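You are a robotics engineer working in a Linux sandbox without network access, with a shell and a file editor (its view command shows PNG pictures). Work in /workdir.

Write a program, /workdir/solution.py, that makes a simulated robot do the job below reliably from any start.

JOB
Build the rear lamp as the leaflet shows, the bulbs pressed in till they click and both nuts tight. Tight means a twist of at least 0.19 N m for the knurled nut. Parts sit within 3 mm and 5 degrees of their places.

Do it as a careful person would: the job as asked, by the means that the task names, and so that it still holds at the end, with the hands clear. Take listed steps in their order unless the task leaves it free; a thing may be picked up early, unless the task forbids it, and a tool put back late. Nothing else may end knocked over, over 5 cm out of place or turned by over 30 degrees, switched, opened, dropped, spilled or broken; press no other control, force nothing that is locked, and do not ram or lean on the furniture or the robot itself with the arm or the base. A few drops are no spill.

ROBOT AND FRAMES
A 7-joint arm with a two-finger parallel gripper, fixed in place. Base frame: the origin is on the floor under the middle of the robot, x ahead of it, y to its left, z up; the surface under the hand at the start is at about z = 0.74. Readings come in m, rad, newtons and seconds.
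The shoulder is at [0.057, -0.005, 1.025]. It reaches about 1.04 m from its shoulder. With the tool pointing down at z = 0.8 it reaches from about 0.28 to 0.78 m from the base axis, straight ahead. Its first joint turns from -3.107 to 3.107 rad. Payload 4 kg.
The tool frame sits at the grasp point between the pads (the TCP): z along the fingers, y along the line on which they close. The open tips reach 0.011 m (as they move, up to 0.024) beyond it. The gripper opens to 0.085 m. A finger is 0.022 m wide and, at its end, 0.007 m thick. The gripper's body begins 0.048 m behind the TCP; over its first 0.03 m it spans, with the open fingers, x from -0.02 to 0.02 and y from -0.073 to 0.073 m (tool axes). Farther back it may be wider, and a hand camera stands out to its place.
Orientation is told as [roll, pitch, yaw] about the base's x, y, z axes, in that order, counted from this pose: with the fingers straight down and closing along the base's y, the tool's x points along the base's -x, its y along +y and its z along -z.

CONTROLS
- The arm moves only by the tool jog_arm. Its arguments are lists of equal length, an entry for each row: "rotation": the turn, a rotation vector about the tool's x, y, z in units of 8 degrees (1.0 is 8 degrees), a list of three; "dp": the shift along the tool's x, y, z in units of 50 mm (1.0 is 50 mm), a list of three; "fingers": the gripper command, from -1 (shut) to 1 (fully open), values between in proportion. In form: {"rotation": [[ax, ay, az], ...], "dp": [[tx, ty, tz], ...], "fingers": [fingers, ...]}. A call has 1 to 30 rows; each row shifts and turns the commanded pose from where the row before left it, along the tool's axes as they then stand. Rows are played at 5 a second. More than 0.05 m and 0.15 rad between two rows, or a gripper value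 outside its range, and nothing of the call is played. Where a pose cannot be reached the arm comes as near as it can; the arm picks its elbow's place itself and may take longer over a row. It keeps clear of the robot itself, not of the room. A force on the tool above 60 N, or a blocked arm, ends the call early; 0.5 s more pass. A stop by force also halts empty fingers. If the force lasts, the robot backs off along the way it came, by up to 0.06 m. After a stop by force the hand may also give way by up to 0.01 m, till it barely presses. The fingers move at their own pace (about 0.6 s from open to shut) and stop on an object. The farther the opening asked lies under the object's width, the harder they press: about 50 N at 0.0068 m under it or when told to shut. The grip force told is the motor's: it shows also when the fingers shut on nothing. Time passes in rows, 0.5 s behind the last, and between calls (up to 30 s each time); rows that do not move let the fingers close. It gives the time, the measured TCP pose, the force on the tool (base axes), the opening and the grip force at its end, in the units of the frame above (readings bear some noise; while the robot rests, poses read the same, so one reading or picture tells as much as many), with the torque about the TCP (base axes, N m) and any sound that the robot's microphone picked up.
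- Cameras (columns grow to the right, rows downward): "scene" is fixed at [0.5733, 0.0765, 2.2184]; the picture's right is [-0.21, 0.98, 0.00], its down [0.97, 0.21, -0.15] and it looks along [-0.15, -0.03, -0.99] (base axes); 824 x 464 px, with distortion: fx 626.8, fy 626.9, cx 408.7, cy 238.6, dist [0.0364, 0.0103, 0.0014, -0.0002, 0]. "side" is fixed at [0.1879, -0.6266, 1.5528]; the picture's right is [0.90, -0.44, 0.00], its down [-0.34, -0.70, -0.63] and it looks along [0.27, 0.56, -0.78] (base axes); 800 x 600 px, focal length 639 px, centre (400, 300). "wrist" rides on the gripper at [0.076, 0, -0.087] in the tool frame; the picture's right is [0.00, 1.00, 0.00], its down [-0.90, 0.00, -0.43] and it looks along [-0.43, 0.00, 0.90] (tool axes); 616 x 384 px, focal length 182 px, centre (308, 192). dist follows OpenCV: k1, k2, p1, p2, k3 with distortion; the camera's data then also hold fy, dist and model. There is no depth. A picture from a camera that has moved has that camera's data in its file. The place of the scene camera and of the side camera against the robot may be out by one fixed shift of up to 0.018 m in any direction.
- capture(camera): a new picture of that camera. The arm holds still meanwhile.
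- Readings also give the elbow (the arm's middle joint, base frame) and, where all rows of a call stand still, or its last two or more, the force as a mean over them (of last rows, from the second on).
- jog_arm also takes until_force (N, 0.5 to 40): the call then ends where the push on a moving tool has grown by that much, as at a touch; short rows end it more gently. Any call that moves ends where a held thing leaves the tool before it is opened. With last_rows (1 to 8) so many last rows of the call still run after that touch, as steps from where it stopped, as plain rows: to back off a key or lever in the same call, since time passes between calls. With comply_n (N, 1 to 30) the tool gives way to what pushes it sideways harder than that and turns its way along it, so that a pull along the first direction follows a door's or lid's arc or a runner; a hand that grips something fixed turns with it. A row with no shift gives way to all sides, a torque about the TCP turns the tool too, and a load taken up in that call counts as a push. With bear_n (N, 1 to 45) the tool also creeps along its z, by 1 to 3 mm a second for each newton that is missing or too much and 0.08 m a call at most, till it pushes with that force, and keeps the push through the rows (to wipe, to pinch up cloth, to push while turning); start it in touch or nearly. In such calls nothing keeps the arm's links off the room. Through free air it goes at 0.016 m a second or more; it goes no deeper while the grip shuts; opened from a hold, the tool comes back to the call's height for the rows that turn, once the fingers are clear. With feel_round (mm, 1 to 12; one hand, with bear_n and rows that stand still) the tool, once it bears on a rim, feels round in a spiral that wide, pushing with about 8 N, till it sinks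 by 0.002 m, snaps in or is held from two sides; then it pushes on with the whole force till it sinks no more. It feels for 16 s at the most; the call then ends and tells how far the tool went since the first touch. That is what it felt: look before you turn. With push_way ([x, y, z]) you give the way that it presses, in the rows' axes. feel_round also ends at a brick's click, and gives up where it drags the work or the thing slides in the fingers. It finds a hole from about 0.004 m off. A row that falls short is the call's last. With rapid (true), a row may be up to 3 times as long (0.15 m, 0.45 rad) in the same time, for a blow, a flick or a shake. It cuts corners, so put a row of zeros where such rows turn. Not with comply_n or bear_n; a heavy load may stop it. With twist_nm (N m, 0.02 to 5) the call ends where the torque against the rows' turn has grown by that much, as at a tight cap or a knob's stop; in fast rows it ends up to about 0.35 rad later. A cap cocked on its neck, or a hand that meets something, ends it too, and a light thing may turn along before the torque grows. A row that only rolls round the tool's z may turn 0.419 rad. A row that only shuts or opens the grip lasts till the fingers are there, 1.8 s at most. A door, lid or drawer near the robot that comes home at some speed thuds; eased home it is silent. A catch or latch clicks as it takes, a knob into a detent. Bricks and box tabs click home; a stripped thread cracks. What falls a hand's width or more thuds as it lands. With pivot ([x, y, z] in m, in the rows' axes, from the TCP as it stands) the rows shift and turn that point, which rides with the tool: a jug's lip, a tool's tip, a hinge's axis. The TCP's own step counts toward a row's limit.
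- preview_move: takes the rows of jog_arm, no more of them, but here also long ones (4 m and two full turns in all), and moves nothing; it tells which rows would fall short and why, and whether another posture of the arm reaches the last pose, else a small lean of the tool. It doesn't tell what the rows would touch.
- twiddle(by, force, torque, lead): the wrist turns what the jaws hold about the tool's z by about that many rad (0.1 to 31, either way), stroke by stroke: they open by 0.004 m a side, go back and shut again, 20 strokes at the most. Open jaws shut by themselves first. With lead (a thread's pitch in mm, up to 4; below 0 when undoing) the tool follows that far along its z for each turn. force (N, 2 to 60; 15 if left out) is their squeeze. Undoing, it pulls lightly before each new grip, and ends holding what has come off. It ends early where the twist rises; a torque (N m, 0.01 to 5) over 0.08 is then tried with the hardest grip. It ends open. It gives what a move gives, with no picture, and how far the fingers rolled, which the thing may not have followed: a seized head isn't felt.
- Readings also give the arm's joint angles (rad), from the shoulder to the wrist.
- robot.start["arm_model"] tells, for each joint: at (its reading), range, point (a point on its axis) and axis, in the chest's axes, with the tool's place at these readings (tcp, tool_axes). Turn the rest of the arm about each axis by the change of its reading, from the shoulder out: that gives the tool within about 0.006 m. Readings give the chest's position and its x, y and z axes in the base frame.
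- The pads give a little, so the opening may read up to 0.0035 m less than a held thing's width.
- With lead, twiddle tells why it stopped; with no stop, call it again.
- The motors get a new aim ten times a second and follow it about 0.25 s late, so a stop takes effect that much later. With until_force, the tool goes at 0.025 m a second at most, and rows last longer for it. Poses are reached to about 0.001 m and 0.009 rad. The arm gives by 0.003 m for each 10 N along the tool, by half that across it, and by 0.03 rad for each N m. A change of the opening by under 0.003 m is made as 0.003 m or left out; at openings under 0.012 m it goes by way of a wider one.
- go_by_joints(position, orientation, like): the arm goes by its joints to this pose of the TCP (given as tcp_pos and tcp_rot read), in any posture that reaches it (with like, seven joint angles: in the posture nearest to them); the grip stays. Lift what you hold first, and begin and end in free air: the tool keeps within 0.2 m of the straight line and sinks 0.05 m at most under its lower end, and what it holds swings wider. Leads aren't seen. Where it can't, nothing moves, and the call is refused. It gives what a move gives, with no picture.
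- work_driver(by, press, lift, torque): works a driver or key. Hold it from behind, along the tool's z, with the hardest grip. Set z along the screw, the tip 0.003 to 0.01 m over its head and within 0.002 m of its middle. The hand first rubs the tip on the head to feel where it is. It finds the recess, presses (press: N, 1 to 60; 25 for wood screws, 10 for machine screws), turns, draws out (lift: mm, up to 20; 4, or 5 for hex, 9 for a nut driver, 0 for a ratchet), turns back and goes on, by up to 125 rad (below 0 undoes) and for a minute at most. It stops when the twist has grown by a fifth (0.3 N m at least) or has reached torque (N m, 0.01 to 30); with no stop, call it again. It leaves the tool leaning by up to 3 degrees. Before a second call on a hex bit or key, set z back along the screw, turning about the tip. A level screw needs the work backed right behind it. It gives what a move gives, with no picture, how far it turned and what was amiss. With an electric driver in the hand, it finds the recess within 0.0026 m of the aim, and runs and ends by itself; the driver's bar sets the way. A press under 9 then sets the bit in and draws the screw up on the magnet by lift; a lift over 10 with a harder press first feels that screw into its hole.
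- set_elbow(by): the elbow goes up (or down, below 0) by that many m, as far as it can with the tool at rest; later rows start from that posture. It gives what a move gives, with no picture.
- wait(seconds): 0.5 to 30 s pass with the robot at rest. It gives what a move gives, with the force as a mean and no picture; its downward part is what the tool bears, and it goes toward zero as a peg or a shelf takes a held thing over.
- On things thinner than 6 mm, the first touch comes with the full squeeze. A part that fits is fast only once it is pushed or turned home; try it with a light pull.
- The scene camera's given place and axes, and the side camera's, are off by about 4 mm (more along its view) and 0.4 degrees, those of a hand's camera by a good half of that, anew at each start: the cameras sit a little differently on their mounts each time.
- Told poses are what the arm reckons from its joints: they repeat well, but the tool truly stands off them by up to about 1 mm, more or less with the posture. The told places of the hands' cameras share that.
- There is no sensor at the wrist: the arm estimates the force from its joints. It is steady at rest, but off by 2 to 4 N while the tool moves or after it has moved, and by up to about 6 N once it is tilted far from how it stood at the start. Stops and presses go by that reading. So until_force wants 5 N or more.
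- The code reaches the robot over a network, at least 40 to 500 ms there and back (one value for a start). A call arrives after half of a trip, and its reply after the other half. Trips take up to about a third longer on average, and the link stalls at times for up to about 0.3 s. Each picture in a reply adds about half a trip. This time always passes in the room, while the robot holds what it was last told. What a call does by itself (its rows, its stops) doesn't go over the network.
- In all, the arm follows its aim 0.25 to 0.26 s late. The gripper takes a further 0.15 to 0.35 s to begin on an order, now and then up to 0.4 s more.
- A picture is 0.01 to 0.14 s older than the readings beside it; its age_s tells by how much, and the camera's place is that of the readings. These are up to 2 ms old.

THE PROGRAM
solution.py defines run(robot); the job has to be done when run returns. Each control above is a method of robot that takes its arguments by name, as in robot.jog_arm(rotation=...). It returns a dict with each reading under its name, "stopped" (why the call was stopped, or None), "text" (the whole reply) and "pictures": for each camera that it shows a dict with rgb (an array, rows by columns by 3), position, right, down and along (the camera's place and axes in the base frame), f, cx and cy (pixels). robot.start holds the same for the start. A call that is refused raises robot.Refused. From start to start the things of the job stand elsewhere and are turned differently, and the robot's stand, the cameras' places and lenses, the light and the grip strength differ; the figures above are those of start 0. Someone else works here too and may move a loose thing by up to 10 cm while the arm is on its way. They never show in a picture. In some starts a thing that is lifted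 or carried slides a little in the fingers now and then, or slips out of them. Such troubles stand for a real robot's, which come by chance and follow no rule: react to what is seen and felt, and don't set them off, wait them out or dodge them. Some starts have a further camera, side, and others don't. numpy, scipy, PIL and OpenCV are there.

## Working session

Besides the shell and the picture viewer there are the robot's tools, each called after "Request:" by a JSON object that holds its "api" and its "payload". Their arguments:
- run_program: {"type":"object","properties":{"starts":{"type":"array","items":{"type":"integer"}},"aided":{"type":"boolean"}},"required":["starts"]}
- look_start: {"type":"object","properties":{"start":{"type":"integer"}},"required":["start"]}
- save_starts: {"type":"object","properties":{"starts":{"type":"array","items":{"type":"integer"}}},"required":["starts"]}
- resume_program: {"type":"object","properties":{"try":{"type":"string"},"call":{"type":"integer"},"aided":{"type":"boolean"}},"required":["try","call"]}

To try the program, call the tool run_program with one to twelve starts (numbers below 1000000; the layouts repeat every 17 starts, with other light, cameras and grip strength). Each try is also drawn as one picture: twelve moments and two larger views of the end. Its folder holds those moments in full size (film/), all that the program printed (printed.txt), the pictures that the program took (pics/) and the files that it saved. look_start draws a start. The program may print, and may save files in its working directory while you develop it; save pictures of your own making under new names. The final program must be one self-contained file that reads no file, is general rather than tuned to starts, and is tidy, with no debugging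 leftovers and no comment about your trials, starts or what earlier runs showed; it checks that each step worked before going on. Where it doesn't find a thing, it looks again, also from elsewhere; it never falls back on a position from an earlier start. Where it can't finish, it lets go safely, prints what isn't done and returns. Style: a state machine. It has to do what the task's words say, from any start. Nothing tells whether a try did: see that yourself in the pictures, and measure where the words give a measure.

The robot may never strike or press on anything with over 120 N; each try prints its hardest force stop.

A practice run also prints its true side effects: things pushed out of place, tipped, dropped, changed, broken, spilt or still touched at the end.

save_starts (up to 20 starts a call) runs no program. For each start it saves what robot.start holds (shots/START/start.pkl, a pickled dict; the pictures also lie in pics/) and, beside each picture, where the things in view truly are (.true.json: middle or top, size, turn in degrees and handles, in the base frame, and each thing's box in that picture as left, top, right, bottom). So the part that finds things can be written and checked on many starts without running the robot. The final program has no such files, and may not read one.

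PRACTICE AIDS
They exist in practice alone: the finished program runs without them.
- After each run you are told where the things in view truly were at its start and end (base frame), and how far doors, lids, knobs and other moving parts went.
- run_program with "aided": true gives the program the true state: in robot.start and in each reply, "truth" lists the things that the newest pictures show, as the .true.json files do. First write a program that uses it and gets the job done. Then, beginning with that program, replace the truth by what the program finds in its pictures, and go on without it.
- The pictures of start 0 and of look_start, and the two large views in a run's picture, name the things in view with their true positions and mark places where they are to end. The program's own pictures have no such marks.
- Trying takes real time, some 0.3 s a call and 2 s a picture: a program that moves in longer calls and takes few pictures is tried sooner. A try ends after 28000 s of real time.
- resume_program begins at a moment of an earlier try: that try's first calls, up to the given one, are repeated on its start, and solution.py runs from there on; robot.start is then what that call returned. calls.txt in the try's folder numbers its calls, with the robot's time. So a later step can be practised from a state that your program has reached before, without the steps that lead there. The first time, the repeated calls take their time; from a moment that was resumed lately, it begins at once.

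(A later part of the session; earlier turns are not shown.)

```bash
cd /workdir && cat src/40_parts.py
```

```text
# ---------------------------------------------------------------- the kit
# Each part's frame sits in the middle of its underside, z up; a plate's x runs along it.
# The housing's frame sits in the middle of its top face, x towards the amber end.

PITCH, STUD_X, STUD_R, STUD_TOP = 0.062, 0.125, 0.003, 0.036
SOCKET_TOP, HOUSING_TOP = 0.014, 0.032
PLATE_HALF = vec(0.14, 0.029)
LENS_R, LENS_BORE, LENS_TOP, FLANGE_R, FLANGE_TOP = 0.023, 0.0208, 0.032, 0.0265, 0.003
NUT_R, NUT_TOP, COLLAR_R, NUT_COLLAR = 0.013, 0.017, 0.008, 0.005
CAP_R, CAP_TOP, GLASS_R, BULB_TOP = 0.0072, 0.018, 0.009, 0.038
BULB_LIES = math.radians(85)
SOCKETS, STUDS = (PITCH, 0.0, -PITCH), (STUD_X, -STUD_X)
LAMP_HALF, LAMP_TOP, RAIL_TOP = vec(0.1428, 0.0318), SOCKET_TOP + LENS_TOP, 0.014
PAD_DEPTH, FINGER_HALF = 0.007, 0.011
STIFF = 1e-5
LAMP_BODY = box_corners(*[(-h, h) for h in LAMP_HALF], (-0.02, SOCKET_TOP))
JIG_BOARD = box_corners((-0.1594, 0.1594), (-0.0515, 0.0515), (-HOUSING_TOP, -0.0215))


def rounded_rectangle(half, corner, z):
    """The rim of a plate: points, tangents and outward normals."""
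    points, normals = [], []
    for side in (1, -1):
        for x in np.linspace(-1, 1, 45) * (half[0] - corner):
            points.append((x, side * half[1], z))
            normals.append((0, side, 0))
        for y in np.linspace(-1, 1, 8) * (half[1] - corner):
            points.append((side * half[0], y, z))
            normals.append((side, 0, 0))
        for angle in (0.3, 0.8, 1.3, -0.3, -0.8, -1.3):
            out = heading(angle) * (side, 1, 1)
            points.append(vec(*((half - corner) * np.sign(out[:2])), z) + corner * out)
            normals.append(out)
    return np.array(points), np.cross(UP, normals), np.array(normals, float)


def lathe(profile, centre=(0, 0, 0)):
    """Points on a turned body, from its (radius, height) profile."""
    return np.vstack([ring(vec(*centre) + UP * z, radius, 48)[0] for radius, z in profile])


def outline(body, eye, count):
    """The outline of a convex body as seen from the eye."""
    look = turn(swing(UP, unit(body.mean(0) - eye)))
    local = (body - eye) @ look
    image = (1000 * local[:, :2] / local[:, 2:]).astype(np.float32)
    corners = cv2.convexHull(image, returnPoints=False).ravel()
    corners = np.r_[corners, corners[0]]
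    ends = np.r_[0, np.cumsum(np.linalg.norm(np.diff(image[corners], axis=0), axis=1))]
    at = (np.arange(count) + 0.5) * ends[-1] / count
    piece = np.searchsorted(ends, at) - 1
    steps = np.diff(body[corners], axis=0)[piece]
    part = (at - ends[piece]) / (ends[piece + 1] - ends[piece])
    return body[corners][piece] + steps * part[:, None], steps / np.linalg.norm(steps, axis=1, keepdims=True)


def clean_rim(rim, eye):
    """The stretches of a top rim that hide their wall, so that they make one edge only."""
    sight = eye - rim[0]
    return only(rim, np.einsum("ij,ij->i", sight, rim[2]) < 0.04 * np.linalg.norm(sight, axis=1))


def hole(centre, radius, count):
    points, tangents, out = ring(centre, radius, count)
    return points, tangents, -out


def housing_edges(eye, covered=0.0):
    """What shows of the housing while the plates on it reach up to that height."""
    pieces = [flanks((x, 0, 0), STUD_R, covered + 0.004, STUD_TOP - 0.003, eye, 8) for x in STUDS]
    pieces = [only(piece, np.full(16, norm(flat(eye) - (x, 0, 0)) > 0.3 * eye[2])) for piece, x in zip(pieces, STUDS)]
    if covered <= SOCKET_TOP:
        pieces += [hole((x, 0, SOCKET_TOP), 0.0075, 24) for x in SOCKETS]
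    if covered < SOCKET_TOP:
        pieces += [clean_rim(ring((x, 0, SOCKET_TOP), 0.0107, 24), eye) for x in SOCKETS]
    if covered == 0:
        pieces.append(clean_rim(rounded_rectangle(LAMP_HALF, 0.0144, 0.0), eye))
    return Edges(*pieces)


def jig_edges(eye):
    return Edges(outline(JIG_BOARD, eye, 160), vivid=True)


def pad_edges(width):
    """The edges of the pads' inner faces, in the tool frame."""
    tip = tip_reach(width)
    ends = [(x, side * width / 2, tip) for side in (1, -1) for x in np.linspace(-0.008, 0.006, 8)]
    backs = [(-0.0107, side * width / 2, tip - z) for side in (1, -1) for z in np.linspace(0.004, 0.03, 12)]
    return Edges((np.array(ends), np.tile([1.0, 0, 0], (len(ends), 1))), (np.array(backs), np.tile(UP, (len(backs), 1))))


def fit_pose(sights, guess, sigma, reaches=(6, 3, 1.5, 1.5)):
    """Refines a pose from (view, model) pairs; sigma tells how far it may shift and turn in its own axes."""
    fit = fit_edges([(view, model, lambda x: (guess.nudged(x), None)) for view, model in sights], sigma, reaches)
    return guess.nudged(fit.x), fit


def calibrate(views, mount, housing):
    """Finds the hand camera's true seat and the housing together, from the housing, its jig and the open fingers."""
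    def seat(x):
        return Pose(mount.true.p + x[:3], turn(x[3:6]) @ mount.true.R)

    def housing_at(x):
        return housing.nudged(vec(*x[6:9], 0, 0, x[9]))

    def items_of(view):
        def on_housing(x):
            return housing_at(x), view.tool @ seat(x)

        return [(view, housing_edges, on_housing), (view.masked([housing(LAMP_BODY)]), jig_edges, on_housing),
                (view.masked([], afresh=True), lambda eye: pad_edges(view.width), lambda x: (view.tool, view.tool @ seat(x)))]

    fit = fit_edges([item for view in views for item in items_of(view)],
                    [0.004] * 3 + [0.007] * 3 + [0.006, 0.006, 0.0002, 0.04], (8, 6, 4, 2, 1.5, 1.5))
    return seat(fit.x), housing_at(fit.x), fit


class Grasp:
    """A way to take a part: the pads close on the anchor, with the finger tips no lower than the floor.

    From a direct grasp the part can be fitted; from the others it is first laid down elsewhere, and from one
    that rights it a part that lies on its side can be stood up. A grasp of no width is a hook: the closed
    fingers go into a window of the part, to draw it nearer.
    """

    def __init__(self, anchor, floor, yaw, pitch, width, gap, cost, direct=False, rights=False):
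        R = tool_axes(yaw, pitch)
        tip = anchor + PAD_DEPTH * R[:, 2]
        tip[2] = max(tip[2], floor + FINGER_HALF * abs(math.sin(pitch)))
        self.tool = Pose(tip - tip_reach(width) * R[:, 2], R)
        self.width, self.opening, self.cost, self.direct, self.rights = width, width + 2 * gap, cost, direct, rights


def attitudes(middle, tilts, yaws=FULL_TURN):
    """Poses with the part's point at that height in the origin, and its axis tilted every way."""
    return [Pose(R=turn(UP * yaw) @ turn([0, tilt, 0])) @ Pose(UP * -middle)
            for tilt in tilts for yaw in (yaws if 0 < tilt < math.pi else [0.0])]


class Part:
    """What all parts share. The heights of a fitting are those of the underside, above the housing's top:

    it is lined up at entry, lowered towards aim, let go if it got as deep as enough, and ends at seat.
    """

    squeeze, wider = 0.003, 0.006
    lever = 0.03
    aside = 0.0
    nudge = 0.0008
    headings = ()
    swivels, sway, creep = (0.0,), (0.01, 0.015, 0.01), 0.0006
    foot = np.zeros((1, 3))
    play = (0.002, 0.002, 0.0003, 0.002, 0.002, STIFF)
    tumble = (0.005, 0.005, 0.005, 0.3, 0.3, STIFF)

    def colour_share(self, view, pose):
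        points = pose(self.skin)
        return float(view.tint_at(self.tint, points).sum() / max(view.sees(points).sum(), len(points) / 3))

    def lowest(self, pose):
        return pose(self.body)[:, 2].min()

    def lying(self, pose):
        """How the part comes to rest when it is let go in this pose."""
        return upright(flat(pose.p) + UP * TABLE, pose.yaw)

    def layings(self, pose):
        """The turns about the line between the pads that may be made before the part is laid down, best first."""
        return [lambda across: np.eye(3)]

    def seat_yaws(self, held):
        """The part's turns on the lamp that bring the hand to one of the allowed headings."""
        return [angle - bearing(held.R[1]) + math.pi / 2 for angle in self.headings]


class Plate(Part):
    """A flat part with three windows and a stud hole at each end."""

    squeeze, lever, aside = 0.06, STUD_X, 0.07
    swivels, sway = (0.0, 0.12, -0.12, 0.25, -0.25), (0.02, 0.06, 0.01)
    foot = box_corners(STUDS, (0,), (0,))
    play = (0.002, 0.002, 0.0005, 0.01, 0.005, 0.02)
    tumble = (0.006, 0.006, 0.006, 0.2, 0.08, 0.05)
    skin = box_corners((-0.135, -0.113, -0.095, -0.031, 0.031, 0.095, 0.113, 0.135), (-0.02, 0.02), (0.004,))
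    attitudes = [Pose(R=turn([roll, pitch, 0])) for roll in (0, 0.35, -0.35) for pitch in (0, 0.12, -0.12, 0.24, -0.24)]

    def __init__(self, name, tint, thickness, window, seat, entry, enough, dip, collar=0.0):
        self.name, self.tint, self.thickness, self.window, self.collar = name, tint, thickness, window, collar
        self.seat, self.entry, self.aim, self.enough, self.dip = seat, entry, seat - 0.003, enough, dip
        self.body = box_corners(np.linspace(-1, 1, 9) * PLATE_HALF[0], PLATE_HALF[1] * vec(-1, 1), (0, thickness + collar))
        self.plan_height = RAIL_TOP + thickness
        face, windows = without(strip(0.135, 0, 0.026), disc(0, window + 0.003, SOCKETS)), disc(window - 0.012, window - 0.003, SOCKETS)
        self.stencil = Stencil(0.15, 0.004, HALF_TURN, 0.4, (tint, face, 1.5), ("no " + tint, windows, 0.7),
                               ("bench", strip(0.13, 0.034, 0.044), 0.5))
        shade = "dark" if tint == "grey" else tint
        self.blob = Stencil(0.15, 0.004, HALF_TURN, 0.2, (shade, face, 1.5), ("no " + shade, windows, 0.3),
                            ("no " + shade, strip(0.13, 0.034, 0.044), 0.5))

    def edges(self, eye):
        top = self.thickness
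        pieces = [clean_rim(rounded_rectangle(PLATE_HALF, 0.0123, top), eye)]
        pieces += [ring((x, 0, top), 0.0033, 12) for x in STUDS]
        pieces += [clean_rim(hole((x, 0, top + self.collar), self.window, 36), eye) for x in SOCKETS]
        return Edges(*pieces)

    def guesses(self, spot):
        level = [(spot.at_height(TABLE + z), [0.005, 0.005, 0.0005, 0.002, 0.002, 0.05], 1.0) for z in (RAIL_TOP, 0.0)]
        leaning = [(spot.at_height(TABLE + 0.01).nudged(vec(0, 0, 0, roll, 0, 0)), [0.005, 0.005, 0.005, 0.12, 0.06, 0.05], 0.9)
                   for roll in (0.0, 0.3, -0.3)]
        return level + leaning

    def grasps(self, pose):
        roll = abs(pose.R[2, 1])
        width, sag = 2 * PLATE_HALF[1] * math.sqrt(1 - roll ** 2) + self.thickness * roll, PLATE_HALF[1] * roll
        found = []
        for side in (1, -1):
            yaw = bearing(-side * pose.R[:, 0])
            for x, cost in ((0.031, 0.0), (0.0, 0.2), (0.06, 0.4), (-0.031, 0.5), (-0.07, 1.0), (0.08, 1.0)):
                anchor = pose((side * x, 0, 0)) - UP * sag
                found += [Grasp(anchor, max(TABLE + 0.001, anchor[2] - self.dip), yaw, pitch, width, gap,
                                cost + 2 * abs(pitch) + tightness + 20 * max(0.0, roll - 0.1), roll < 0.06 and abs(x) < 0.065)
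                          for pitch in (0.0, -0.2, 0.2, -0.4, 0.4, -0.7) for gap, tightness in ((0.01, 0), (0.005, 0.3), (0.0025, 0.6))]
            if self.window > 0.02:
                found += [Grasp(pose((x, 0, 0)), TABLE + 0.001, yaw + math.pi / 2, pitch, PITCH - 2 * self.window + 0.004, 0.014,
                                0.5 + 2 * abs(pitch)) for x in (-PITCH / 2, PITCH / 2) for pitch in (0.0, -0.4, -0.7, -0.85)]
        if self.window > 0.015:
            found += [Grasp(pose((0, 0, self.thickness)), TABLE + 0.003, bearing(-pose.p), -pitch, 0.0, 0.0,
                            pitch + (1 if roll > 0.06 else -1)) for pitch in (0.0, 0.3, 0.5, 0.65, 0.8, 0.95)]
        return found

    def seat_yaws(self, held):
        return [0.0, math.pi]


class Turned(Part):
    """A round part that stands on its underside and is taken by its waist."""

    creep = 0.0002

    def guesses(self, spot):
        step = self.radius / 3.3
        return [(spot.at_height(TABLE).shifted(by), [step, step, 0.0003, 0.002, 0.002, STIFF], 1.0)
                for by in box_corners((0, -step, step), (0, -step, step), (0,))]

    def grasps(self, pose):
        axis = pose.R[:, 2]
        yaws = FULL_TURN if abs(axis[2]) > 0.98 else bearing(axis) + FULL_TURN[::6]
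        return [Grasp(pose((0, 0, self.waist)), self.lowest(pose) + self.clearance, yaw, pitch, 2 * self.radius, self.gap,
                      2 * abs(pitch), axis[2] > 0.995 and abs(pitch) <= self.steepest,
                      axis[2] < 0.7 and tool_axes(yaw, pitch)[:, 2] @ axis < -0.7)
                for yaw in yaws for pitch in (0.0, -0.2, 0.2, -0.4, 0.4, -0.6, 0.6, -0.8, -1.0)]

    def lying(self, pose):
        return super().lying(pose) if pose.R[2, 2] > 0.7 else pose

    def layings(self, pose):
        def turned_to(tilt, across):
            axis = pose.R[:, 2]
            return turn(across * (tilt - math.atan2(axis @ np.cross(across, UP), axis[2])))

        return [functools.partial(turned_to, tilt) for tilt in (0.0, 0.3, -0.3, 1.6, -1.6) if math.cos(tilt) > pose.R[2, 2] - 0.4]


class Lens(Turned):
    radius, waist, clearance, gap, steepest = LENS_R, 0.019, 0.008, 0.012, 0.4
    dome = lathe([(LENS_R, FLANGE_TOP), (LENS_R, LENS_TOP - 0.002), (LENS_R - 0.0017, LENS_TOP - 0.0003)])
    body = np.vstack([dome, lathe([(FLANGE_R, 0), (FLANGE_R, FLANGE_TOP)])])[::4]
    skin = lathe([(0.017, 0.008), (0.017, 0.026)])[::6]
    attitudes = attitudes(LENS_TOP / 2, (0, 0.45, 0.95, 1.5, math.pi))
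    plan_height, squeeze, wider, aside = 0.025, 0.0035, 0.01, 0.08
    seat = SOCKET_TOP
    entry, aim, enough = seat + 0.01, seat - 0.003, seat + 0.004
    headings = (0.0, math.pi)

    def __init__(self, colour):
        self.name = colour + " lens"
        self.tint, shade = ("grey", "pale") if colour == "white" else (colour, colour)
        self.stencil = Stencil(0.05, 0.002, [0.0], 0.45, (colour, disc(0, 0.021), 2.0), ("no " + shade, disc(0.036, 0.048), 2.0))
        self.blob = Stencil(0.05, 0.002, [0.0], 0.2, (self.tint, disc(0, 0.02), 2.0), (shade, disc(0, 0.025), 0.7),
                            ("no " + colour, disc(0.032, 0.044), 1.0), ("no " + self.tint, disc(0.032, 0.044), 0.3))

    def edges(self, eye):
        dome = outline(self.dome, eye, 64)
        top, flange = ring((0, 0, LENS_TOP - 0.001), LENS_R - 0.0004, 48), ring((0, 0, FLANGE_TOP), FLANGE_R, 48)
        if eye[2] < 0:
            return Edges(only(dome, dome[0][:, 2] > 0.012 - 0.02 * unit(eye)[2]), ring((0, 0, 0), FLANGE_R, 64),
                         ring((0, 0, 0), LENS_BORE, 32))
        return Edges(only(dome, dome[0][:, 2] > 0.012), only(top, facing(top, eye)), only(flange, facing(flange, eye)))


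class Nut(Turned):
    name, tint = "nut", "grey"
    radius, waist, clearance, gap, steepest = NUT_R, 0.013, 0.004, 0.009, 0.0
    wheel = lathe([(NUT_R, NUT_COLLAR), (NUT_R, NUT_TOP - 0.0005)])
    body = np.vstack([wheel, lathe([(COLLAR_R, 0)])])[::4]
    skin = ring((0, 0, NUT_TOP - 0.003), 0.008, 12)[0]
    attitudes = attitudes(0.011, (0, 0.45, 0.95, 1.57, 2.6, math.pi))
    plan_height = 0.014
    seat = 0.023
    entry, aim, enough = STUD_TOP + 0.003, STUD_TOP - 0.012, STUD_TOP - 0.004
    headings = FULL_TURN
    stencil = Stencil(0.03, 0.0015, [0.0], 0.45, ("grey", disc(0.004, 0.012), 1.5), ("no wood", disc(0, 0.018), 2.0),
                      ("no grey", disc(0.02, 0.029), 2.0), ("bench", disc(0.02, 0.029), 0.5))
    blob = Stencil(0.03, 0.0015, [0.0], 0.15, ("pale", disc(0, 0.011), 1.0), ("no pale", disc(0.018, 0.026), 1.0))

    def edges(self, eye):
        rise = unit(eye - UP * NUT_TOP / 2)[2]
        top = [ring((0, 0, NUT_TOP - 0.0005), NUT_R - 0.0001, 40), ring((0, 0, NUT_TOP), STUD_R, 20)]
        if rise > 0.6:
            return Edges(*top)
        under = [ring((0, 0, 0), COLLAR_R, 24), ring((0, 0, 0), STUD_R, 12)]
        return Edges(outline(self.wheel, eye, 48), *(top if rise > 0.2 else under if rise < -0.2 else []))


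class Bulb(Part):
    name, tint, squeeze, nudge = "bulb", "brass", 0.0025, 0.0013
    cap = lathe([(CAP_R - 0.0015, 0), (CAP_R, 0.0018), (CAP_R, CAP_TOP)])
    glass = lathe([(CAP_R, CAP_TOP), (GLASS_R, CAP_TOP + 0.004), (GLASS_R, BULB_TOP - 0.004), (0.006, BULB_TOP)])
    body = np.vstack([cap, glass])[::6]
    skin = box_corners((-0.003, 0.003), (-0.003, 0.003), (0.004, 0.009, 0.014))
    attitudes = attitudes(CAP_TOP / 2, (0.9, 1.48, 1.95))
    plan_height = 0.009
    play = (0.0005, 0.002, 0.003, 0.1, 0.02, STIFF)
    seat = 0.0
    entry, aim, enough = SOCKET_TOP + 0.003, SOCKET_TOP - 0.009, SOCKET_TOP - 0.006
    headings = [side * angle for side in (1, -1) for angle in (0.7, 1.0, 1.3, 1.84, 2.14, 2.44)]
    stencil = Stencil(0.025, 0.0015, [0.0], 0.3, ("brass", disc(0, 0.007), 1.0),
                      ("no wood", disc(0.014, 0.024), 1.5), ("bench", disc(0.014, 0.024), 0.5))
    blob = Stencil(0.025, 0.0015, [0.0], 0.15, ("brass", disc(0, 0.007), 1.0), ("no brass", disc(0.014, 0.022), 1.0))

    def edges(self, eye):
        cap, glass = outline(self.cap, eye, 56), outline(self.glass, eye, 24)
        neck = ring((0, 0, CAP_TOP), CAP_R, 24)
        return Edges(only(cap, cap[0][:, 2] < CAP_TOP - 0.001), only(neck, facing(neck, eye)),
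                     only(glass, glass[0][:, 2] > CAP_TOP + 0.003), vivid=True)

    def guesses(self, spot):
        return [(spot.at_height(TABLE + 0.0077) @ attitude, [0.0005, 0.003, 0.003, 0.3, 0.03, STIFF], 1.0)
                for attitude in attitudes(CAP_TOP / 2, (BULB_LIES,))]

    def lying(self, pose):
        return upright(flat(pose.p) + UP * (TABLE + 0.007), bearing(pose.R[:, 2])) @ Pose(R=turn([0, BULB_LIES, 0]))

    def grasps(self, pose):
        along, floor = bearing(pose.R[:, 2]), self.lowest(pose) + 0.002
        slope = float(np.clip(math.acos(pose.R[2, 2]) - BULB_LIES, -0.75, 0.25))
        found = [Grasp(pose((0, 0, 0.027)), floor + 0.001, along, -math.pi / 4 - slope, 2 * GLASS_R, gap, cost, True)
                 for gap, cost in ((0.01, 0.0), (0.005, 0.3))]
        for flip in (0.0, math.pi):
            for pitch in (0.0, -0.4, 0.4, -0.7, -0.9):
                for skew in (0.0, 0.4, -0.4):
                    cost = abs(pitch) + 2 * abs(skew)
                    found.append(Grasp(pose((0, 0, 0.024)), floor, along + flip + skew, pitch, 2 * GLASS_R, 0.007 + 0.02 * abs(skew), cost))
                found.append(Grasp(pose((0, 0, BULB_TOP / 2)), floor, along + flip + math.pi / 2, pitch, BULB_TOP, 0.008, 1 + abs(pitch)))
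        return found


GASKET = Plate("gasket", "green", 0.004, 0.0118, seat=0.0, entry=STUD_TOP + 0.003, enough=0.008, dip=0.003)
REFLECTOR = Plate("reflector", "pale", 0.010, 0.0175, seat=0.004, entry=STUD_TOP + 0.003, enough=0.01, dip=0.001, collar=0.006)
BEZEL = Plate("bezel", "grey", 0.006, 0.0238, seat=SOCKET_TOP + FLANGE_TOP, entry=LAMP_TOP + 0.003, enough=0.025, dip=0.002)
PLATES, NUT, BULB = (GASKET, REFLECTOR, BEZEL), Nut(), Bulb()
STEPS = ([(GASKET, 0.0), (REFLECTOR, 0.0)] + [(BULB, x) for x in SOCKETS]
         + [(Lens(colour), x) for colour, x in zip(("amber", "red", "white"), SOCKETS)]
         + [(BEZEL, 0.0)] + [(NUT, x) for x in STUDS])

HOUSING_STENCIL = Stencil(0.17, 0.004, HALF_TURN, 0.2, ("dark", without(strip(0.135, 0, 0.028), disc(0, 0.015, SOCKETS)), 2.0),
                          ("wood", strip(0.16, 0.036, 0.054), 0.7), ("no dark", strip(0.16, 0.036, 0.054), 0.5),
                          ("no bench", disc(0, 0.022, SOCKETS), 1.0))
LEAFLET_STENCIL = Stencil(0.24, 0.005, None, 0.2, ("white", lambda x, y: (abs(y) < 0.205) & (0 < x) & (x < 0.025), 1.0),
                          ("no bench", lambda x, y: (abs(y) < 0.2) & (0 < x) & (x < 0.1), 2.0),
                          ("bench", lambda x, y: (abs(y) < 0.22) & (-0.03 < x) & (x < 0), 1.0),
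                          ("bench", strip(0.015, 0.215, 0.235), 0.3))
```

```bash
cd /workdir && cat src/50_bench.py src/55_hand.py
```

```text
# ---------------------------------------------------------------- the bench and what stands on it

CLUTTER = 0.036
FRONT_EDGE = 0.17
LEAFLET_HALF, LEAFLET_DEPTH, LEAFLET_TOP = 0.21, 0.2, 0.275
LEAFLET_BODY = np.vstack([box_corners((0, LEAFLET_DEPTH), (-LEAFLET_HALF, LEAFLET_HALF), (0,)),
                          box_corners((0.08, LEAFLET_DEPTH), (-LEAFLET_HALF, LEAFLET_HALF), (LEAFLET_TOP,))])


def finger_points(opening, width):
    """Points on the open fingers, as low as they come while they close to a width; tool frame."""
    y, tip = opening / 2, tip_reach(width)
    finger = box_corners((-0.012, -0.004, 0.004, 0.012), (y + 0.001, y + 0.009), tip - vec(0, 0.01, 0.02, 0.03))
    return np.vstack([finger, finger * (1, -1, 1)])


def hand_points(opening):
    """Points on the hand behind the fingers, its camera and the wrist; tool frame."""
    y, tip = opening / 2, tip_reach(opening)
    knuckle = np.vstack([box_corners((-0.0135, 0, 0.0135), (y, y + 0.021), (tip - 0.036,)),
                         box_corners((-0.0195, 0, 0.0195), (y + 0.016, y + 0.033), (tip - 0.047,)),
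                         box_corners((-0.02, 0.02), (0.045, 0.073), (-0.08,))])
    palm = box_corners((-0.03, 0, 0.03), (-0.025, 0, 0.025), (-0.05, -0.08))
    camera = Mount().told(box_corners((-0.023, 0, 0.023), (-0.023, 0, 0.023), (0.002, -0.026)))
    boxes = np.vstack([box_corners((-0.06,), (-0.025, 0, 0.025), (-0.11, -0.15)), box_corners((0.085,), (-0.045, 0, 0.045), (-0.18,))])
    wrist = lathe([(0.048, -0.13), (0.048, -0.2), (0.055, -0.26), (0.07, -0.32)])[::6]
    return np.vstack([knuckle, knuckle * (1, -1, 1), palm, camera, boxes, wrist])


class Bench:
    """Knows where the lamp and the leaflet stand and what is on the lamp, and so where the hand may go."""

    def __init__(self):
        self.lamp = None
        self.leaflet = None
        self.fitted = []
        self.plates = []

    @property
    def covered(self):
        """How high the plates on the housing reach."""
        return max([0.0] + [part.seat + part.thickness for part, _ in self.fitted if part in PLATES])

    def standing(self):
        """The bodies of the bulbs, lenses and nuts on the lamp."""
        return [self.lamp(part.body + (x, 0, part.seat)) for part, x in self.fitted if part not in PLATES]

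    def hulls(self):
        """The bodies that are left out when a loose part is looked for."""
        studs = [self.lamp(NUT.body + (x, 0, NUT.seat)) for x in STUDS]
        sockets = [self.lamp(Lens.body + (x, 0, Lens.seat)) for x in SOCKETS]
        return [self.lamp(LAMP_BODY), *studs, *sockets] + ([self.leaflet(LEAFLET_BODY)] if self.leaflet else [])

    def solids(self):
        """The lamp as boxes along its axis: (x, half length, half width, top)."""
        boxes = [(0.0, *LAMP_HALF, self.covered)] + [(x, STUD_R, STUD_R, STUD_TOP) for x in STUDS]
        boxes += [(x, 0.011, 0.011, SOCKET_TOP) for x in SOCKETS]
        for part, x in self.fitted:
            half, _, top = part.body.max(0)
            boxes += [] if part in PLATES else [(x, 0.9 * half, 0.9 * half, part.seat + top)]
        return np.array(boxes)

    def headroom(self, points, floor, margin):
        """How far the lowest of the points is above the floor, the lamp and the leaflet, each grown by margin."""
        ground = np.full(len(points), floor)
        if self.lamp:
            x, y, _ = self.lamp.inv()(points).T[:, :, None]
            at, half_x, half_y, top = self.solids().T
            if margin > 0.01:
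                at, (half_x, half_y), top = 0.0, LAMP_HALF, LAMP_TOP
            inside = (abs(x - at) < half_x + margin) & (abs(y) < half_y + margin)
            ground = np.maximum(ground, (inside * (self.lamp.p[2] + top + min(margin, 0.012))).max(1))
        if self.leaflet:
            x, y, _ = self.leaflet.inv()(points).T
            spare = margin + 0.008
            inside = (abs(y) < LEAFLET_HALF + spare) & (-spare < x) & (x < LEAFLET_DEPTH + spare)
            ground = np.maximum(ground, inside * (TABLE + np.minimum(3.3 * (x + spare), LEAFLET_TOP + spare)))
        return float((points[:, 2] - ground).min())

    def risk(self, tool, opening, width, views):
        """Infinite if the hand would hit something fixed; else grows with its low points not seen over bare bench."""
        fingers, hand = tool(finger_points(opening, width)), tool(hand_points(opening))
        if self.headroom(fingers, TABLE - 0.002, 0.0) < 0 or self.headroom(hand, TABLE + 0.008, 0.005) < 0:
            return math.inf
        points = np.vstack([fingers, hand])
        bare = np.max([view.tint_at("bench", points) for view in views] or [np.ones(len(points))], axis=0)
        blocked = 0.6 * ramp(bare, 0.5, 0.2) * ramp(points[:, 2] - TABLE, CLUTTER + 0.004, 0.012)
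        for plate in self.plates:
            local = plate.inv()(points)
            blocked += ramp((PLATE_HALF - abs(local[:, :2])).min(1), 0.0, 0.003) * (local[:, 2] < 0.012)
        return float(blocked.sum())

    def overhang(self, path):
        """How many poses of a path lie out beyond the bench's front edge."""
        return sum(self.lamp.inv()(pose.p)[1] > FRONT_EDGE for pose in path)

    def routes(self, start, goal, points, centre):
        """Ways from start to goal that keep the points clear of everything, as low as they can."""
        found = []
        for dip in (0.0, 0.1, 0.3):
            for extra_turns in (0, 1, -1):
                way = [start] + arc(start, goal, centre, dip, extra_turns)
                needs = vec(*(pose.p[2] - min(0, self.headroom(pose(points), TABLE + CLUTTER + 0.012, 0.02)) for pose in way))
                apart = np.maximum(abs(np.subtract.outer(range(len(way)), range(len(way)))) - 1, 0)
                way = [pose.at_height(z) for pose, z in zip(way, (needs - 0.03 * apart).max(1))]
                found.append(line(start, way[0]) + way[1:] + line(way[-1], goal))
        return found

    def lamp_in(self, view):
        """The lamp as this picture shows it, which takes out what the arm's posture adds to the error."""
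        view = view.masked(self.standing())
        sights = [(view, lambda eye: housing_edges(eye, self.covered)),
                  (view.masked([self.lamp(LAMP_BODY), *(self.lamp(part.body + UP * part.seat) for part, _ in self.fitted if part in PLATES)]), jig_edges)]
        seen, fit = fit_pose(sights, self.lamp, [0.0007, 0.0007, 0.0002, STIFF, STIFF, 0.002], (3, 1.5, 1.5))
        return seen if fit.share > 0.5 and fit.count > 25 else self.lamp

    def locate_fallen(self, views, part, near, radius=0.13):
        """The pose of such a part in any attitude, also on top of other things, from two close pictures."""
        views = [view.masked(self.standing() + [self.leaflet(LEAFLET_BODY)]) for view in views]
        spots = [(score * min(part.colour_share(view, spot @ part.attitudes[0]) for view in views), spot)
                 for height in np.arange(0.008, 0.085, 0.007)
                 for score, spot in part.blob.find(views[0], flat(near) + UP * (TABLE + height), radius)]
        guesses = [spot @ attitude for _, spot in sorted(spots, key=lambda entry: -entry[0])[:6] for attitude in part.attitudes]
        sights = [(view, part.edges) for view in views]
        rough = sorted((fit_pose(sights, guess, part.tumble, (6, 3, 1.5)) for guess in guesses), key=lambda entry: -entry[1].count)
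        fits = [fit_pose(sights, pose, part.tumble, (3, 2, 1.5, 1.5)) for pose, _ in rough[:8]]
        fits = [(pose, fit) for pose, fit in fits
                if all(looks_right(view, part, pose, fit, 0.5) for view in views) and -0.004 < self.headroom(pose(part.body), TABLE, 0.0) < CLUTTER]
        return best_fit(fits)[0] if fits else None


def fit_held(view, part, holds):
    """Finds a part anew in the hand, given the poses that it has had there.

    Returns its pose (None if it does not show), and whether it has slid or swivelled to a new one.
    """
    across = view.tool.R[:, 1]
    ahead = unit(np.cross(across, UP))
    pads = Pose(view.tool(UP * (tip_reach(view.width) - PAD_DEPTH)), np.array([ahead, across, np.cross(ahead, across)]).T)

    def fit_from(hold, start, sigma, reaches):
        between = pads.inv() @ view.tool @ hold
        fit = fit_edges([(view, part.edges, lambda x: (pads.nudged(start + x) @ between, None))], sigma, reaches)
        return view.tool.inv() @ pads.nudged(start + fit.x) @ between, fit

    def merit(entry):
        return entry[1].merit

    firm = max((fit_from(hold, np.zeros(6), (part.creep, 0.0002, 0.001, 0.01, 0.005, 0.005), (3, 1.5, 1.5)) for hold in holds), key=merit)
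    loose = max((fit_from(holds[0], vec(0, 0, -down, 0, swivel, 0), (1.5 * part.creep, 0.0003, 0.003, *part.sway), (5, 3, 1.5, 1.5))
                 for down in (0.002, 0.007, 0.012, 0.017) for swivel in part.swivels), key=merit)
    slid = merit(loose) > merit(firm) + 8 + 0.1 * firm[1].count
    pose, fit = loose if slid else firm
    return (pose, slid) if fit.share > 0.45 else (None, False)


def best_fit(fits):
    return max(fits, key=lambda entry: entry[1].count)


def looks_right(view, part, pose, fit, least=0.55):
    return fit.share > least and fit.count > 36 * least and part.colour_share(view, pose) > 0.8 * least


def seen_again(view, part, pose, least=0.38):
    """The part's pose refined in a new picture; None if it is not there."""
    pose, fit = fit_pose([(view, part.edges)], pose, part.play, (4, 3, 1.5, 1.5))
    return pose if looks_right(view, part, pose, fit, least) or (fit.share > least + 0.17 and fit.count > 20) else None


def locate(view, part, near, radius=0.13):
    """The pose of such a part as it lies ready near a point, from a close picture; None if there is none."""
    found = []
    for score, spot in part.stencil.find(view, flat(near) + UP * (TABLE + part.plan_height), radius, leniency=0.4):
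        fits = [(*fit_pose([(view, part.edges)], guess, sigma), trust) for guess, sigma, trust in part.guesses(spot)]
        pose, fit, _ = max(fits, key=lambda entry: entry[1].count * entry[2])
        if looks_right(view, part, pose, fit):
            found.append((fit.share + score - norm(flat(pose.p - near)), pose))
    return max(found, key=lambda entry: entry[0])[1] if found else None


def seen_in_place(view, part, place):
    """The pose of a part that is in a place on the lamp or straight above it; None if the picture shows none."""
    pose, fit = best_fit(fit_pose([(view, part.edges)], place.raised(by), (0.001, 0.001, 0.002, 0.02, 0.02, 0.01), (4, 3, 1.5, 1.5))
                         for by in (0.0, 0.005, 0.01))
    return pose if looks_right(view, part, pose, fit, 0.5) else None


# ---------------------------------------------------------------- the hand with its camera

HIGH = 1.12
LOOKING = 0.078


class Hand:
    """Moves the arm round the bench, carries a part and takes the pictures."""

    def __init__(self, robot):
        self.robot, self.arm, self.bench, self.mount = robot, Arm(robot), Bench(), Mount()
        self.fixed = {name: np.zeros(3) for name in robot.start["pictures"] if name != "wrist"}
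        self.part, self.held, self.holds = None, None, []

    @property
    def carries(self):
        return self.arm.load_width is not None

    def points(self):
        own = [finger_points(self.arm.width, self.arm.width), hand_points(self.arm.width)]
        return np.vstack(own + ([self.held(self.part.body)] if self.carries else []))

    def azimuth(self, point):
        return bearing(point - self.arm.kin.shoulder)

    def routes(self, goal):
        """The ways to a pose, best first; a load is kept over the bench."""
        routes = self.bench.routes(self.arm.aim, goal, self.points(), self.arm.kin.shoulder)
        return sorted(routes, key=lambda route: len(route) + (10 * self.bench.overhang(route) if self.carries else 0))

    def go(self, goal):
        """Travels to a pose over everything that stands on the bench."""
        arm = self.arm
        least = min(0.1, arm.kin.margin(arm.joints) - 0.02)
        route = next((route for route in self.routes(goal) if arm.kin.follow(route, arm.joints) > least), None)
        if route and not arm.play(route) and "force" in arm.stopped:
            raise Trouble("the hand met something on its way")
        if arm.miss(goal) > 0.015:
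            self.rise()
            arm.repose(self.lookout(self.azimuth(goal.p)))
            arm.play(max(self.routes(goal), key=lambda route: min(0.1, arm.kin.follow(route, arm.joints))))
        if arm.miss(goal, 0.0) > 0.002:
            arm.aim = arm.pose
            arm.move(goal)
        if arm.miss(goal) > 0.008:
            raise Trouble("a pose could not be reached")

    def rise(self):
        """Goes up clear of the bench and draws in."""
        arm = self.arm
        arm.move(arm.aim.at_height(max(arm.aim.p[2], TABLE + 0.12)))
        outwards = flat(arm.aim.p - arm.kin.shoulder)
        arm.move(arm.aim.shifted(-unit(outwards) * max(0.0, norm(outwards) - 0.5)).at_height(HIGH))

    def lookout(self, azimuth):
        return Pose(flat(self.arm.kin.shoulder) + 0.4 * heading(azimuth) + UP * HIGH, tool_axes(azimuth + math.pi, -0.5))

    def straight_down(self, point):
        return Pose(point, tool_axes(self.azimuth(point) + math.pi))

    def look(self):
        self.arm.rest()
        return View(self.robot.capture(camera="wrist")["pictures"]["wrist"], self.arm.width, self.mount)

    def look_round(self):
        """New pictures from the fixed cameras, by name, with the arm left out."""
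        views = {}
        for name, shift in self.fixed.items():
            views[name] = View(self.robot.capture(camera=name)["pictures"][name]).masked(self.arm.hulls())
            views[name].camera = views[name].told.shifted(shift)
        return views

    def viewpoint(self, target, distance, yaw, pitch, slant):
        """The tool's pose that puts the camera at a distance from a target, looking down at that slant."""
        sight = tool_axes(yaw, slant)[:, 2]
        return Pose(target - distance * sight, tool_axes(yaw, pitch)) @ Pose(-CAMERA_AT)

    def look_from(self, options):
        """Takes a picture from the best of some (cost, pose); None if the hand can be at none of them."""
        points = self.points()
        clear = [(cost, self.arm.kin.ease(pose), pose) for cost, pose in options
                 if self.bench.headroom(pose(points), TABLE + CLUTTER + 0.012, 0.015) > 0]
        rated = [(cost - ease, pose) for cost, ease, pose in clear if ease > 0]
        if not rated:
            return None
        self.go(min(rated, key=lambda entry: entry[0])[1])
        return self.look()

    def look_at(self, target, distance=0.2):
        """Looks at a point from above, as straight down as it can."""
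        outwards = self.azimuth(target) + math.pi
        return self.look_from([(abs(slant) + 0.3 * abs(swivel) + 5 * farther,
                                self.viewpoint(target, distance + farther, outwards + swivel, pitch, slant))
                               for swivel in (0.0, 0.8, -0.8, 1.6, -1.6) for farther in (0.0, 0.04)
                               for pitch, slant in ((-0.35, 0.0), (0.0, 0.1), (-0.6, -0.3), (-0.85, -0.5), (0.0, 0.4), (0.3, 0.4))])

    def look_from_beside(self):
        """Looks at the same place as before, from a hand's width to one side."""
        return self.look_from([(5 * (higher - abs(aside)), (self.arm.aim @ Pose((0, aside, 0))).raised(higher))
                               for aside in (0.09, -0.09, 0.05, -0.05) for higher in (0.0, 0.04)])

    def look_at_load(self):
        """Takes a picture and finds the carried part in the hand anew; returns the view with the part left out."""
        view = self.look()
        held, slid = fit_held(view, self.part, self.holds)
        self.held = held or self.held
        if slid:
            self.holds.append(held)
        return view.masked([(view.tool @ self.held)(self.part.body)])

    def close(self, part, pose, grasp):
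        """Shuts the fingers on a part, which squares it up between the pads."""
        arm = self.arm
        arm.grip(max(0.0, grasp.width - part.squeeze))
        if not arm.grips(grasp.width, part.wider):
            arm.grip(grasp.opening)
            raise Trouble(f"the fingers did not close on the {part.name}")
        error = arm.pose.inv() @ grasp.tool
        self.held = Pose(error.p * (1, 0, 1), turn(turn_of(error.R) * (0, 1, 0))) @ grasp.tool.inv() @ pose
        self.part, self.holds, arm.load_width = part, [self.held], arm.width

    def let_go(self, gap=0.006):
        self.arm.grip(min(OPEN, self.arm.width + 2 * gap))
        self.arm.move(self.arm.aim.raised(0.06), 0.02)

    def set_down(self):
        """Lowers whatever is between the fingers till it bears on something, and lets go."""
        self.arm.load_width = None
        self.arm.feel(TABLE + 0.005, 0.004)
        self.let_go(0.008)
```

```bash
cd /workdir && cat src/30_view.py src/35_stencil.py
```

```text
# ---------------------------------------------------------------- pictures and edge fitting

CAMERA_AT = vec(0.0757, 0.0, -0.0856)


def hand_hulls(width):
    """Convex pieces of the gripper in the tool frame, as the hand camera sees them."""
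    tip, y = tip_reach(width), width / 2
    pad = box_corners((-0.011, 0.011), (y, y + 0.0075), (tip, tip - 0.038))
    back = np.vstack([box_corners((-0.008, 0.008), (y + 0.004, y + 0.011), (tip - 0.01,)),
                      box_corners((-0.0135, 0.0135), (y + 0.001, y + 0.021), (tip - 0.036, tip - 0.052))])
    links = np.vstack([box_corners((-0.0195, 0.0195), (y + 0.001, y + 0.016), (tip - 0.04,)),
                       box_corners((-0.0195, 0.0195), (y + 0.016, y + 0.033), (tip - 0.047,)),
                       box_corners((-0.0195, 0.0195), (0.004, 0.075), (-0.085,))])
    body = box_corners((-0.03, 0.03), (-0.03, 0.03), (-0.05, -0.085))
    return [body] + [piece * (1, side, 1) for piece in (pad, back, links) for side in (1, -1)]


class View:
    """A picture with its camera; for the hand camera also the tool's pose and what the gripper hides."""

    def __init__(self, picture, width=None, mount=None):
        self.rgb = np.asarray(picture["rgb"], np.float32)
        self.size = vec(self.rgb.shape[1], self.rgb.shape[0])
        self.focal = vec(picture["f"], picture.get("fy", picture["f"]))
        self.centre = vec(picture["cx"], picture["cy"]) - 0.5
        self.distortion = picture.get("dist")
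        axes = np.array([picture["right"], picture["down"], picture["along"]]).T
        self.told = Pose(picture["position"], Rotation.from_matrix(axes).as_matrix())
        self.camera = self.told
        self.width = width
        self.open = np.ones(self.rgb.shape[:2], np.uint8)
        if mount is not None:
            self.tool = self.told @ mount.told.inv()
            self.camera = self.tool @ mount.true
            for hull in hand_hulls(width):
                self.hide(self.tool(hull))

    def soft(self):
        """The picture, smoothed and with its colour cast taken out."""
        return cv2.GaussianBlur(self.rgb, (0, 0), 0.6) * self.gains

    def vivid(self):
        """The picture with a further channel that sets warm colours off against all others, lit or not."""
        r, _, b = cv2.split(self.rgb * self.gains)
        return np.dstack([0.5 * self.rgb, 110 * np.tanh((r - b - 15) / 35)])

    def gains(self):
        return (BENCH_RGB / bench_colour(self)).astype(np.float32)

    def project(self, points, camera=None):
        camera = camera or self.camera
        local = (np.asarray(points, float) - camera.p) @ camera.R
        xy = local[..., :2] / np.maximum(local[..., 2:], 1e-3)
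        if self.distortion is not None:
            k1, k2, p1, p2, k3 = self.distortion
            x, y = xy[..., 0], xy[..., 1]
            r2 = np.minimum(x * x + y * y, 4.0)
            gain = 1 + r2 * (k1 + r2 * (k2 + r2 * k3))
            xy = np.stack([x * gain + 2 * p1 * x * y + p2 * (r2 + 2 * x * x),
                           y * gain + p1 * (r2 + 2 * y * y) + 2 * p2 * x * y], -1)
        return xy * self.focal + self.centre

    def hide(self, points, grow=2):
        """Leaves the outline of a convex body out of all later measurements."""
        hull = cv2.convexHull(np.clip(self.project(points), -4000, 4000).round().astype(np.int32))
        cv2.fillConvexPoly(self.open, hull, 0)
        cv2.polylines(self.open, [hull], True, 0, 2 * grow - 1)

    def masked(self, hulls, afresh=False):
        """A twin of this view with further bodies left out."""
        twin = copy.copy(self)
        twin.open = np.ones_like(self.open) if afresh else self.open.copy()
        for hull in hulls:
            twin.hide(hull)
        return twin

    def sample(self, image, pixels, how=cv2.INTER_LINEAR):
        pixels = np.clip(pixels, -100, 10000).astype(np.float32)
        grid = pixels.reshape(len(pixels), -1, 2)
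        values = cv2.remap(image, grid[..., 0], grid[..., 1], how, borderMode=cv2.BORDER_CONSTANT)
        return values.reshape(pixels.shape[:-1] + image.shape[2:])

    def sees(self, points):
        return self.sample(self.open, self.project(points), cv2.INTER_NEAREST) > 0

    def tint_at(self, name, points):
        """How much the picture looks like that kind of surface at each point; 0 where it is hidden."""
        return tint_of(name, self.sample(self.soft, self.project(points))) * self.sees(points)

    def find_edges(self, points, tangents, reach, vivid):
        """Looks across each model edge for a change of colour: its pixel, its normal and its strength."""
        at = self.project(points)
        along = self.project(points + 1e-4 * tangents) - at
        along /= np.maximum(np.linalg.norm(along, axis=1, keepdims=True), 1e-9)
        normal = np.stack([-along[:, 1], along[:, 0]], 1)
        offsets = np.arange(-reach - 1, reach + 1.01, 0.25)
        across = at[:, None] + offsets[None, :, None] * normal[:, None]
        image = self.vivid if vivid else self.rgb
        profile = sum(self.sample(image, across + side * along[:, None], cv2.INTER_CUBIC) for side in (-0.7, 0, 0.7))
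        slope = np.linalg.norm(profile[:, 4:] - profile[:, :-4], axis=2) / 3
        offsets = offsets[2:-2]
        peak = (slope[:, 1:-1] >= slope[:, :-2]) & (slope[:, 1:-1] >= slope[:, 2:])
        merit = np.sqrt(slope[:, 1:-1]) * np.exp(-0.5 * (offsets[1:-1] / (0.9 * reach)) ** 2) * peak
        best, rows = merit.argmax(1) + 1, np.arange(len(at))
        left, top, right = (slope[rows, best + k] for k in (-1, 0, 1))
        offset = offsets[best] + 0.125 * (left - right) / np.minimum(left - 2 * top + right, -1e-6)
        seen = self.sample(self.open, across[:, ::4], cv2.INTER_NEAREST).min(1) > 0
        return at + np.clip(offset, -reach, reach)[:, None] * normal, normal, top * (merit.max(1) > 0), seen


class Mount:
    """The hand camera in the tool frame: as the robot tells it, and as it truly sits."""

    def __init__(self):
        lean = math.asin(0.4305)
        along = vec(-math.sin(lean), 0, math.cos(lean))
        self.told = Pose(CAMERA_AT, np.array([[0, 1, 0], np.cross(along, [0, 1, 0]), along]).T)
        self.true = self.told


class Edges:
    """Points on a model's edges, in its own frame, with their tangents."""

    def __init__(self, *pieces, vivid=False):
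        self.vivid = vivid
        self.points = np.vstack([piece[0] for piece in pieces])
        self.tangents = np.vstack([piece[1] for piece in pieces])


def ring(centre, radius, count):
    """A level circle: points, tangents and outward normals."""
    angles = (np.arange(count) + 0.5) * 2 * math.pi / count
    out = np.stack([np.cos(angles), np.sin(angles), np.zeros(count)], 1)
    return np.array(centre) + radius * out, np.cross(UP, out), out


def only(piece, keep):
    return tuple(part[keep] for part in piece)


def facing(piece, eye):
    """Which points of a rim have their wall turned towards the eye."""
    return np.einsum("ij,ij->i", eye - piece[0], piece[2]) > 0


def flanks(centre, radius, low, high, eye, count):
    """The two outlines of an upright cylinder."""
    towards = flat(eye - np.array(centre))
    angle = math.acos(min(1.0, radius / max(norm(towards), 1e-6)))
    points = [flat(centre) + radius * heading(bearing(towards) + side * angle) + UP * z
              for side in (1, -1) for z in np.linspace(low, high, count)]
    return np.array(points), np.repeat([UP, -UP], count, axis=0)


class Fit:
    """The result of matching a model to pictures."""

    def __init__(self, x, count, seen):
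        self.x, self.count, self.share, self.merit = x, count, count / max(seen, 1), 2 * count - seen


def fit_edges(items, sigma, reaches=(6, 3, 1.5, 1.5), least=10.0):
    """Finds the parameters x, with the prior spreads sigma, that lay model edges on picture edges.

    Each item is (view, model, place): model(eye) gives the edges seen from a point, and place(x) gives
    the model's pose and the camera's (None for the view's own).
    """
    sigma = np.array(sigma, float)
    x = np.zeros(len(sigma))
    for reach in reaches:
        matches, seen_count = [], 0
        for view, model, place in items:
            pose, camera = place(x)
            back = view.camera @ (camera or view.camera).inv() @ pose
            edges = model(back.inv()(view.camera.p))
            pixels, normals, strength, seen = view.find_edges(back(edges.points), edges.tangents @ back.R.T, reach, edges.vivid)
            good = seen & (strength > least)
            seen_count += int(seen.sum())
            matches.append((view, place, edges.points[good], pixels[good], normals[good]))

        def misses(u):
            parts = []
            for view, place, points, pixels, normals in matches:
                pose, camera = place(u * sigma)
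                parts.append(np.einsum("ij,ij->i", view.project(pose(points), camera) - pixels, normals))
            return np.concatenate(parts)

        u, scale = x / sigma, max(0.35, reach / 4)
        for _ in range(4):
            miss = misses(u)
            slopes = np.stack([(misses(u + 1e-3 * e) - miss) * 1e3 for e in np.eye(len(u))], 1)
            for _ in range(3):
                weight = 1 / (1 + (miss / scale) ** 2) / (3 * scale) ** 2
                information = slopes.T @ (slopes * weight[:, None]) + np.eye(len(u))
                step = -np.linalg.solve(information, slopes.T @ (weight * miss) + u)
                u, miss = u + step, miss + slopes @ step
        x = u * sigma
    return Fit(x, int((np.abs(misses(u)) < 0.7).sum()), seen_count)


# ---------------------------------------------------------------- finding things by colour and shape

TABLE = 0.74
BENCH_RGB = vec(110, 140, 156)


def ramp(x, start, end):
    return np.clip((x - start) / (end - start), 0, 1)


def bench_colour(view):
    """The colour of the bench top in this picture: the bluest of the common ones."""
    spots = np.array([heading(a) * r + UP * TABLE for a in np.arange(-1.2, 1.7, 0.02) for r in np.arange(0.25, 0.95, 0.01)])
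    colours = view.sample(view.rgb, view.project(spots[view.sees(spots)]))
    colours = colours[colours.sum(1) > 150]
    if len(colours) < 50:
        return BENCH_RGB
    blue = (colours[:, 2] - colours[:, 0]) / (colours.sum(1) + 30)
    middle = np.sort(blue)[int(0.88 * len(blue))]
    for _ in range(4):
        middle = blue[abs(blue - middle) < 0.025].mean()
    return np.median(colours[abs(blue - middle) < 0.025], 0)


def tint_of(name, colours):
    """How much each colour looks like that kind of surface, from 0 to 1."""
    if name.startswith("no "):
        return 1 - tint_of(name[3:], colours)
    r, g, b = np.moveaxis(colours, -1, 0)
    total = r + g + b + 30
    warm, leafy, light = (r - b) / total, (2 * g - r - b) / total, (r + g + b) / float(BENCH_RGB.sum())
    plain = [(abs(leafy - 0.02), 0.13, 0.07)]
    grey = plain + [(warm, -0.08, -0.045), (warm, 0.13, 0.07)]
    ramps = {"bench": plain + [(warm, -0.045, -0.075)],
             "grey": grey,
             "dark": grey + [(light, 1.15, 0.75)],
             "pale": grey + [(light, 0.75, 1.15)],
             "white": grey + [(light, 1.0, 1.4)],
             "green": [(leafy, 0.1, 0.17), (warm, 0.06, 0.0)],
             "amber": [(warm, 0.24, 0.34), (leafy, -0.3, -0.15), (light, 0.45, 0.7)],
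             "red": [(leafy, -0.15, -0.3)],
             "wood": [(warm, 0.04, 0.12), (leafy, -0.25, -0.12)],
             "brass": [(warm, 0.0, 0.14), (leafy, 0.02, 0.08)]}
    return math.prod(ramp(*limits) for limits in ramps[name])


class Stencil:
    """How a thing looks from above. Each layer is (tint, region(x, y), weight); the score is their product."""

    def __init__(self, half, cell, yaws, least, *layers):
        self.half, self.cell, self.yaws, self.least, self.layers = half, cell, yaws, least, layers

    def grid(self, radius):
        ticks = np.arange(-math.ceil(radius / self.cell), math.ceil(radius / self.cell) + 1) * self.cell
        return np.meshgrid(ticks, ticks, indexing="ij")

    def find(self, view, centre, radius, yaws=None, leniency=1.0):
        """The best places within radius of centre and at its height, as (score, pose), best first."""
        x, y = self.grid(radius + self.half)
        pixels = view.project(np.stack([x, y, 0 * x], -1) + centre)
        seen = view.sample(view.open, pixels, cv2.INTER_NEAREST).astype(np.float32)
        plans = [view.sample(tint_of(tint, view.soft), pixels) * seen for tint, _, _ in self.layers]
        u, v = self.grid(self.half)
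        best, best_yaw = np.zeros_like(seen), np.zeros_like(seen)
        for yaw in self.yaws if yaws is None else yaws:
            score = (np.hypot(x, y) < radius).astype(np.float32)
            along, across = u * math.cos(yaw) + v * math.sin(yaw), v * math.cos(yaw) - u * math.sin(yaw)
            for plan, (_, region, weight) in zip(plans, self.layers):
                mask = region(along, across).astype(np.float32)
                tint, share = (cv2.filter2D(image, -1, mask / mask.sum()) for image in (plan, seen))
                score *= np.clip(tint / np.maximum(0.7 * share + 0.3, 0.6), 0, 1) ** weight
            best_yaw[score > best] = yaw
            best = np.maximum(best, score)
        found = []
        while len(found) < 4 and best.max() > leniency * self.least:
            at = np.unravel_index(best.argmax(), best.shape)
            found.append((float(best[at]), upright(centre + vec(x[at], y[at], 0), best_yaw[at])))
            best[np.hypot(x - x[at], y - y[at]) < min(self.half, 0.05)] = 0
        return found


def disc(inner, outer, places=(0.0,)):
    return lambda x, y: sum((inner <= np.hypot(x - at, y)) & (np.hypot(x - at, y) < outer) for at in places) > 0


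def strip(half_x, y_from, y_to):
    return lambda x, y: (abs(x) < half_x) & (y_from <= abs(y)) & (abs(y) < y_to)


def without(region, gap):
    return lambda x, y: region(x, y) & ~gap(x, y)


HALF_TURN, FULL_TURN = np.radians(np.arange(0, 180, 5)), np.radians(np.arange(0, 360, 30))
```

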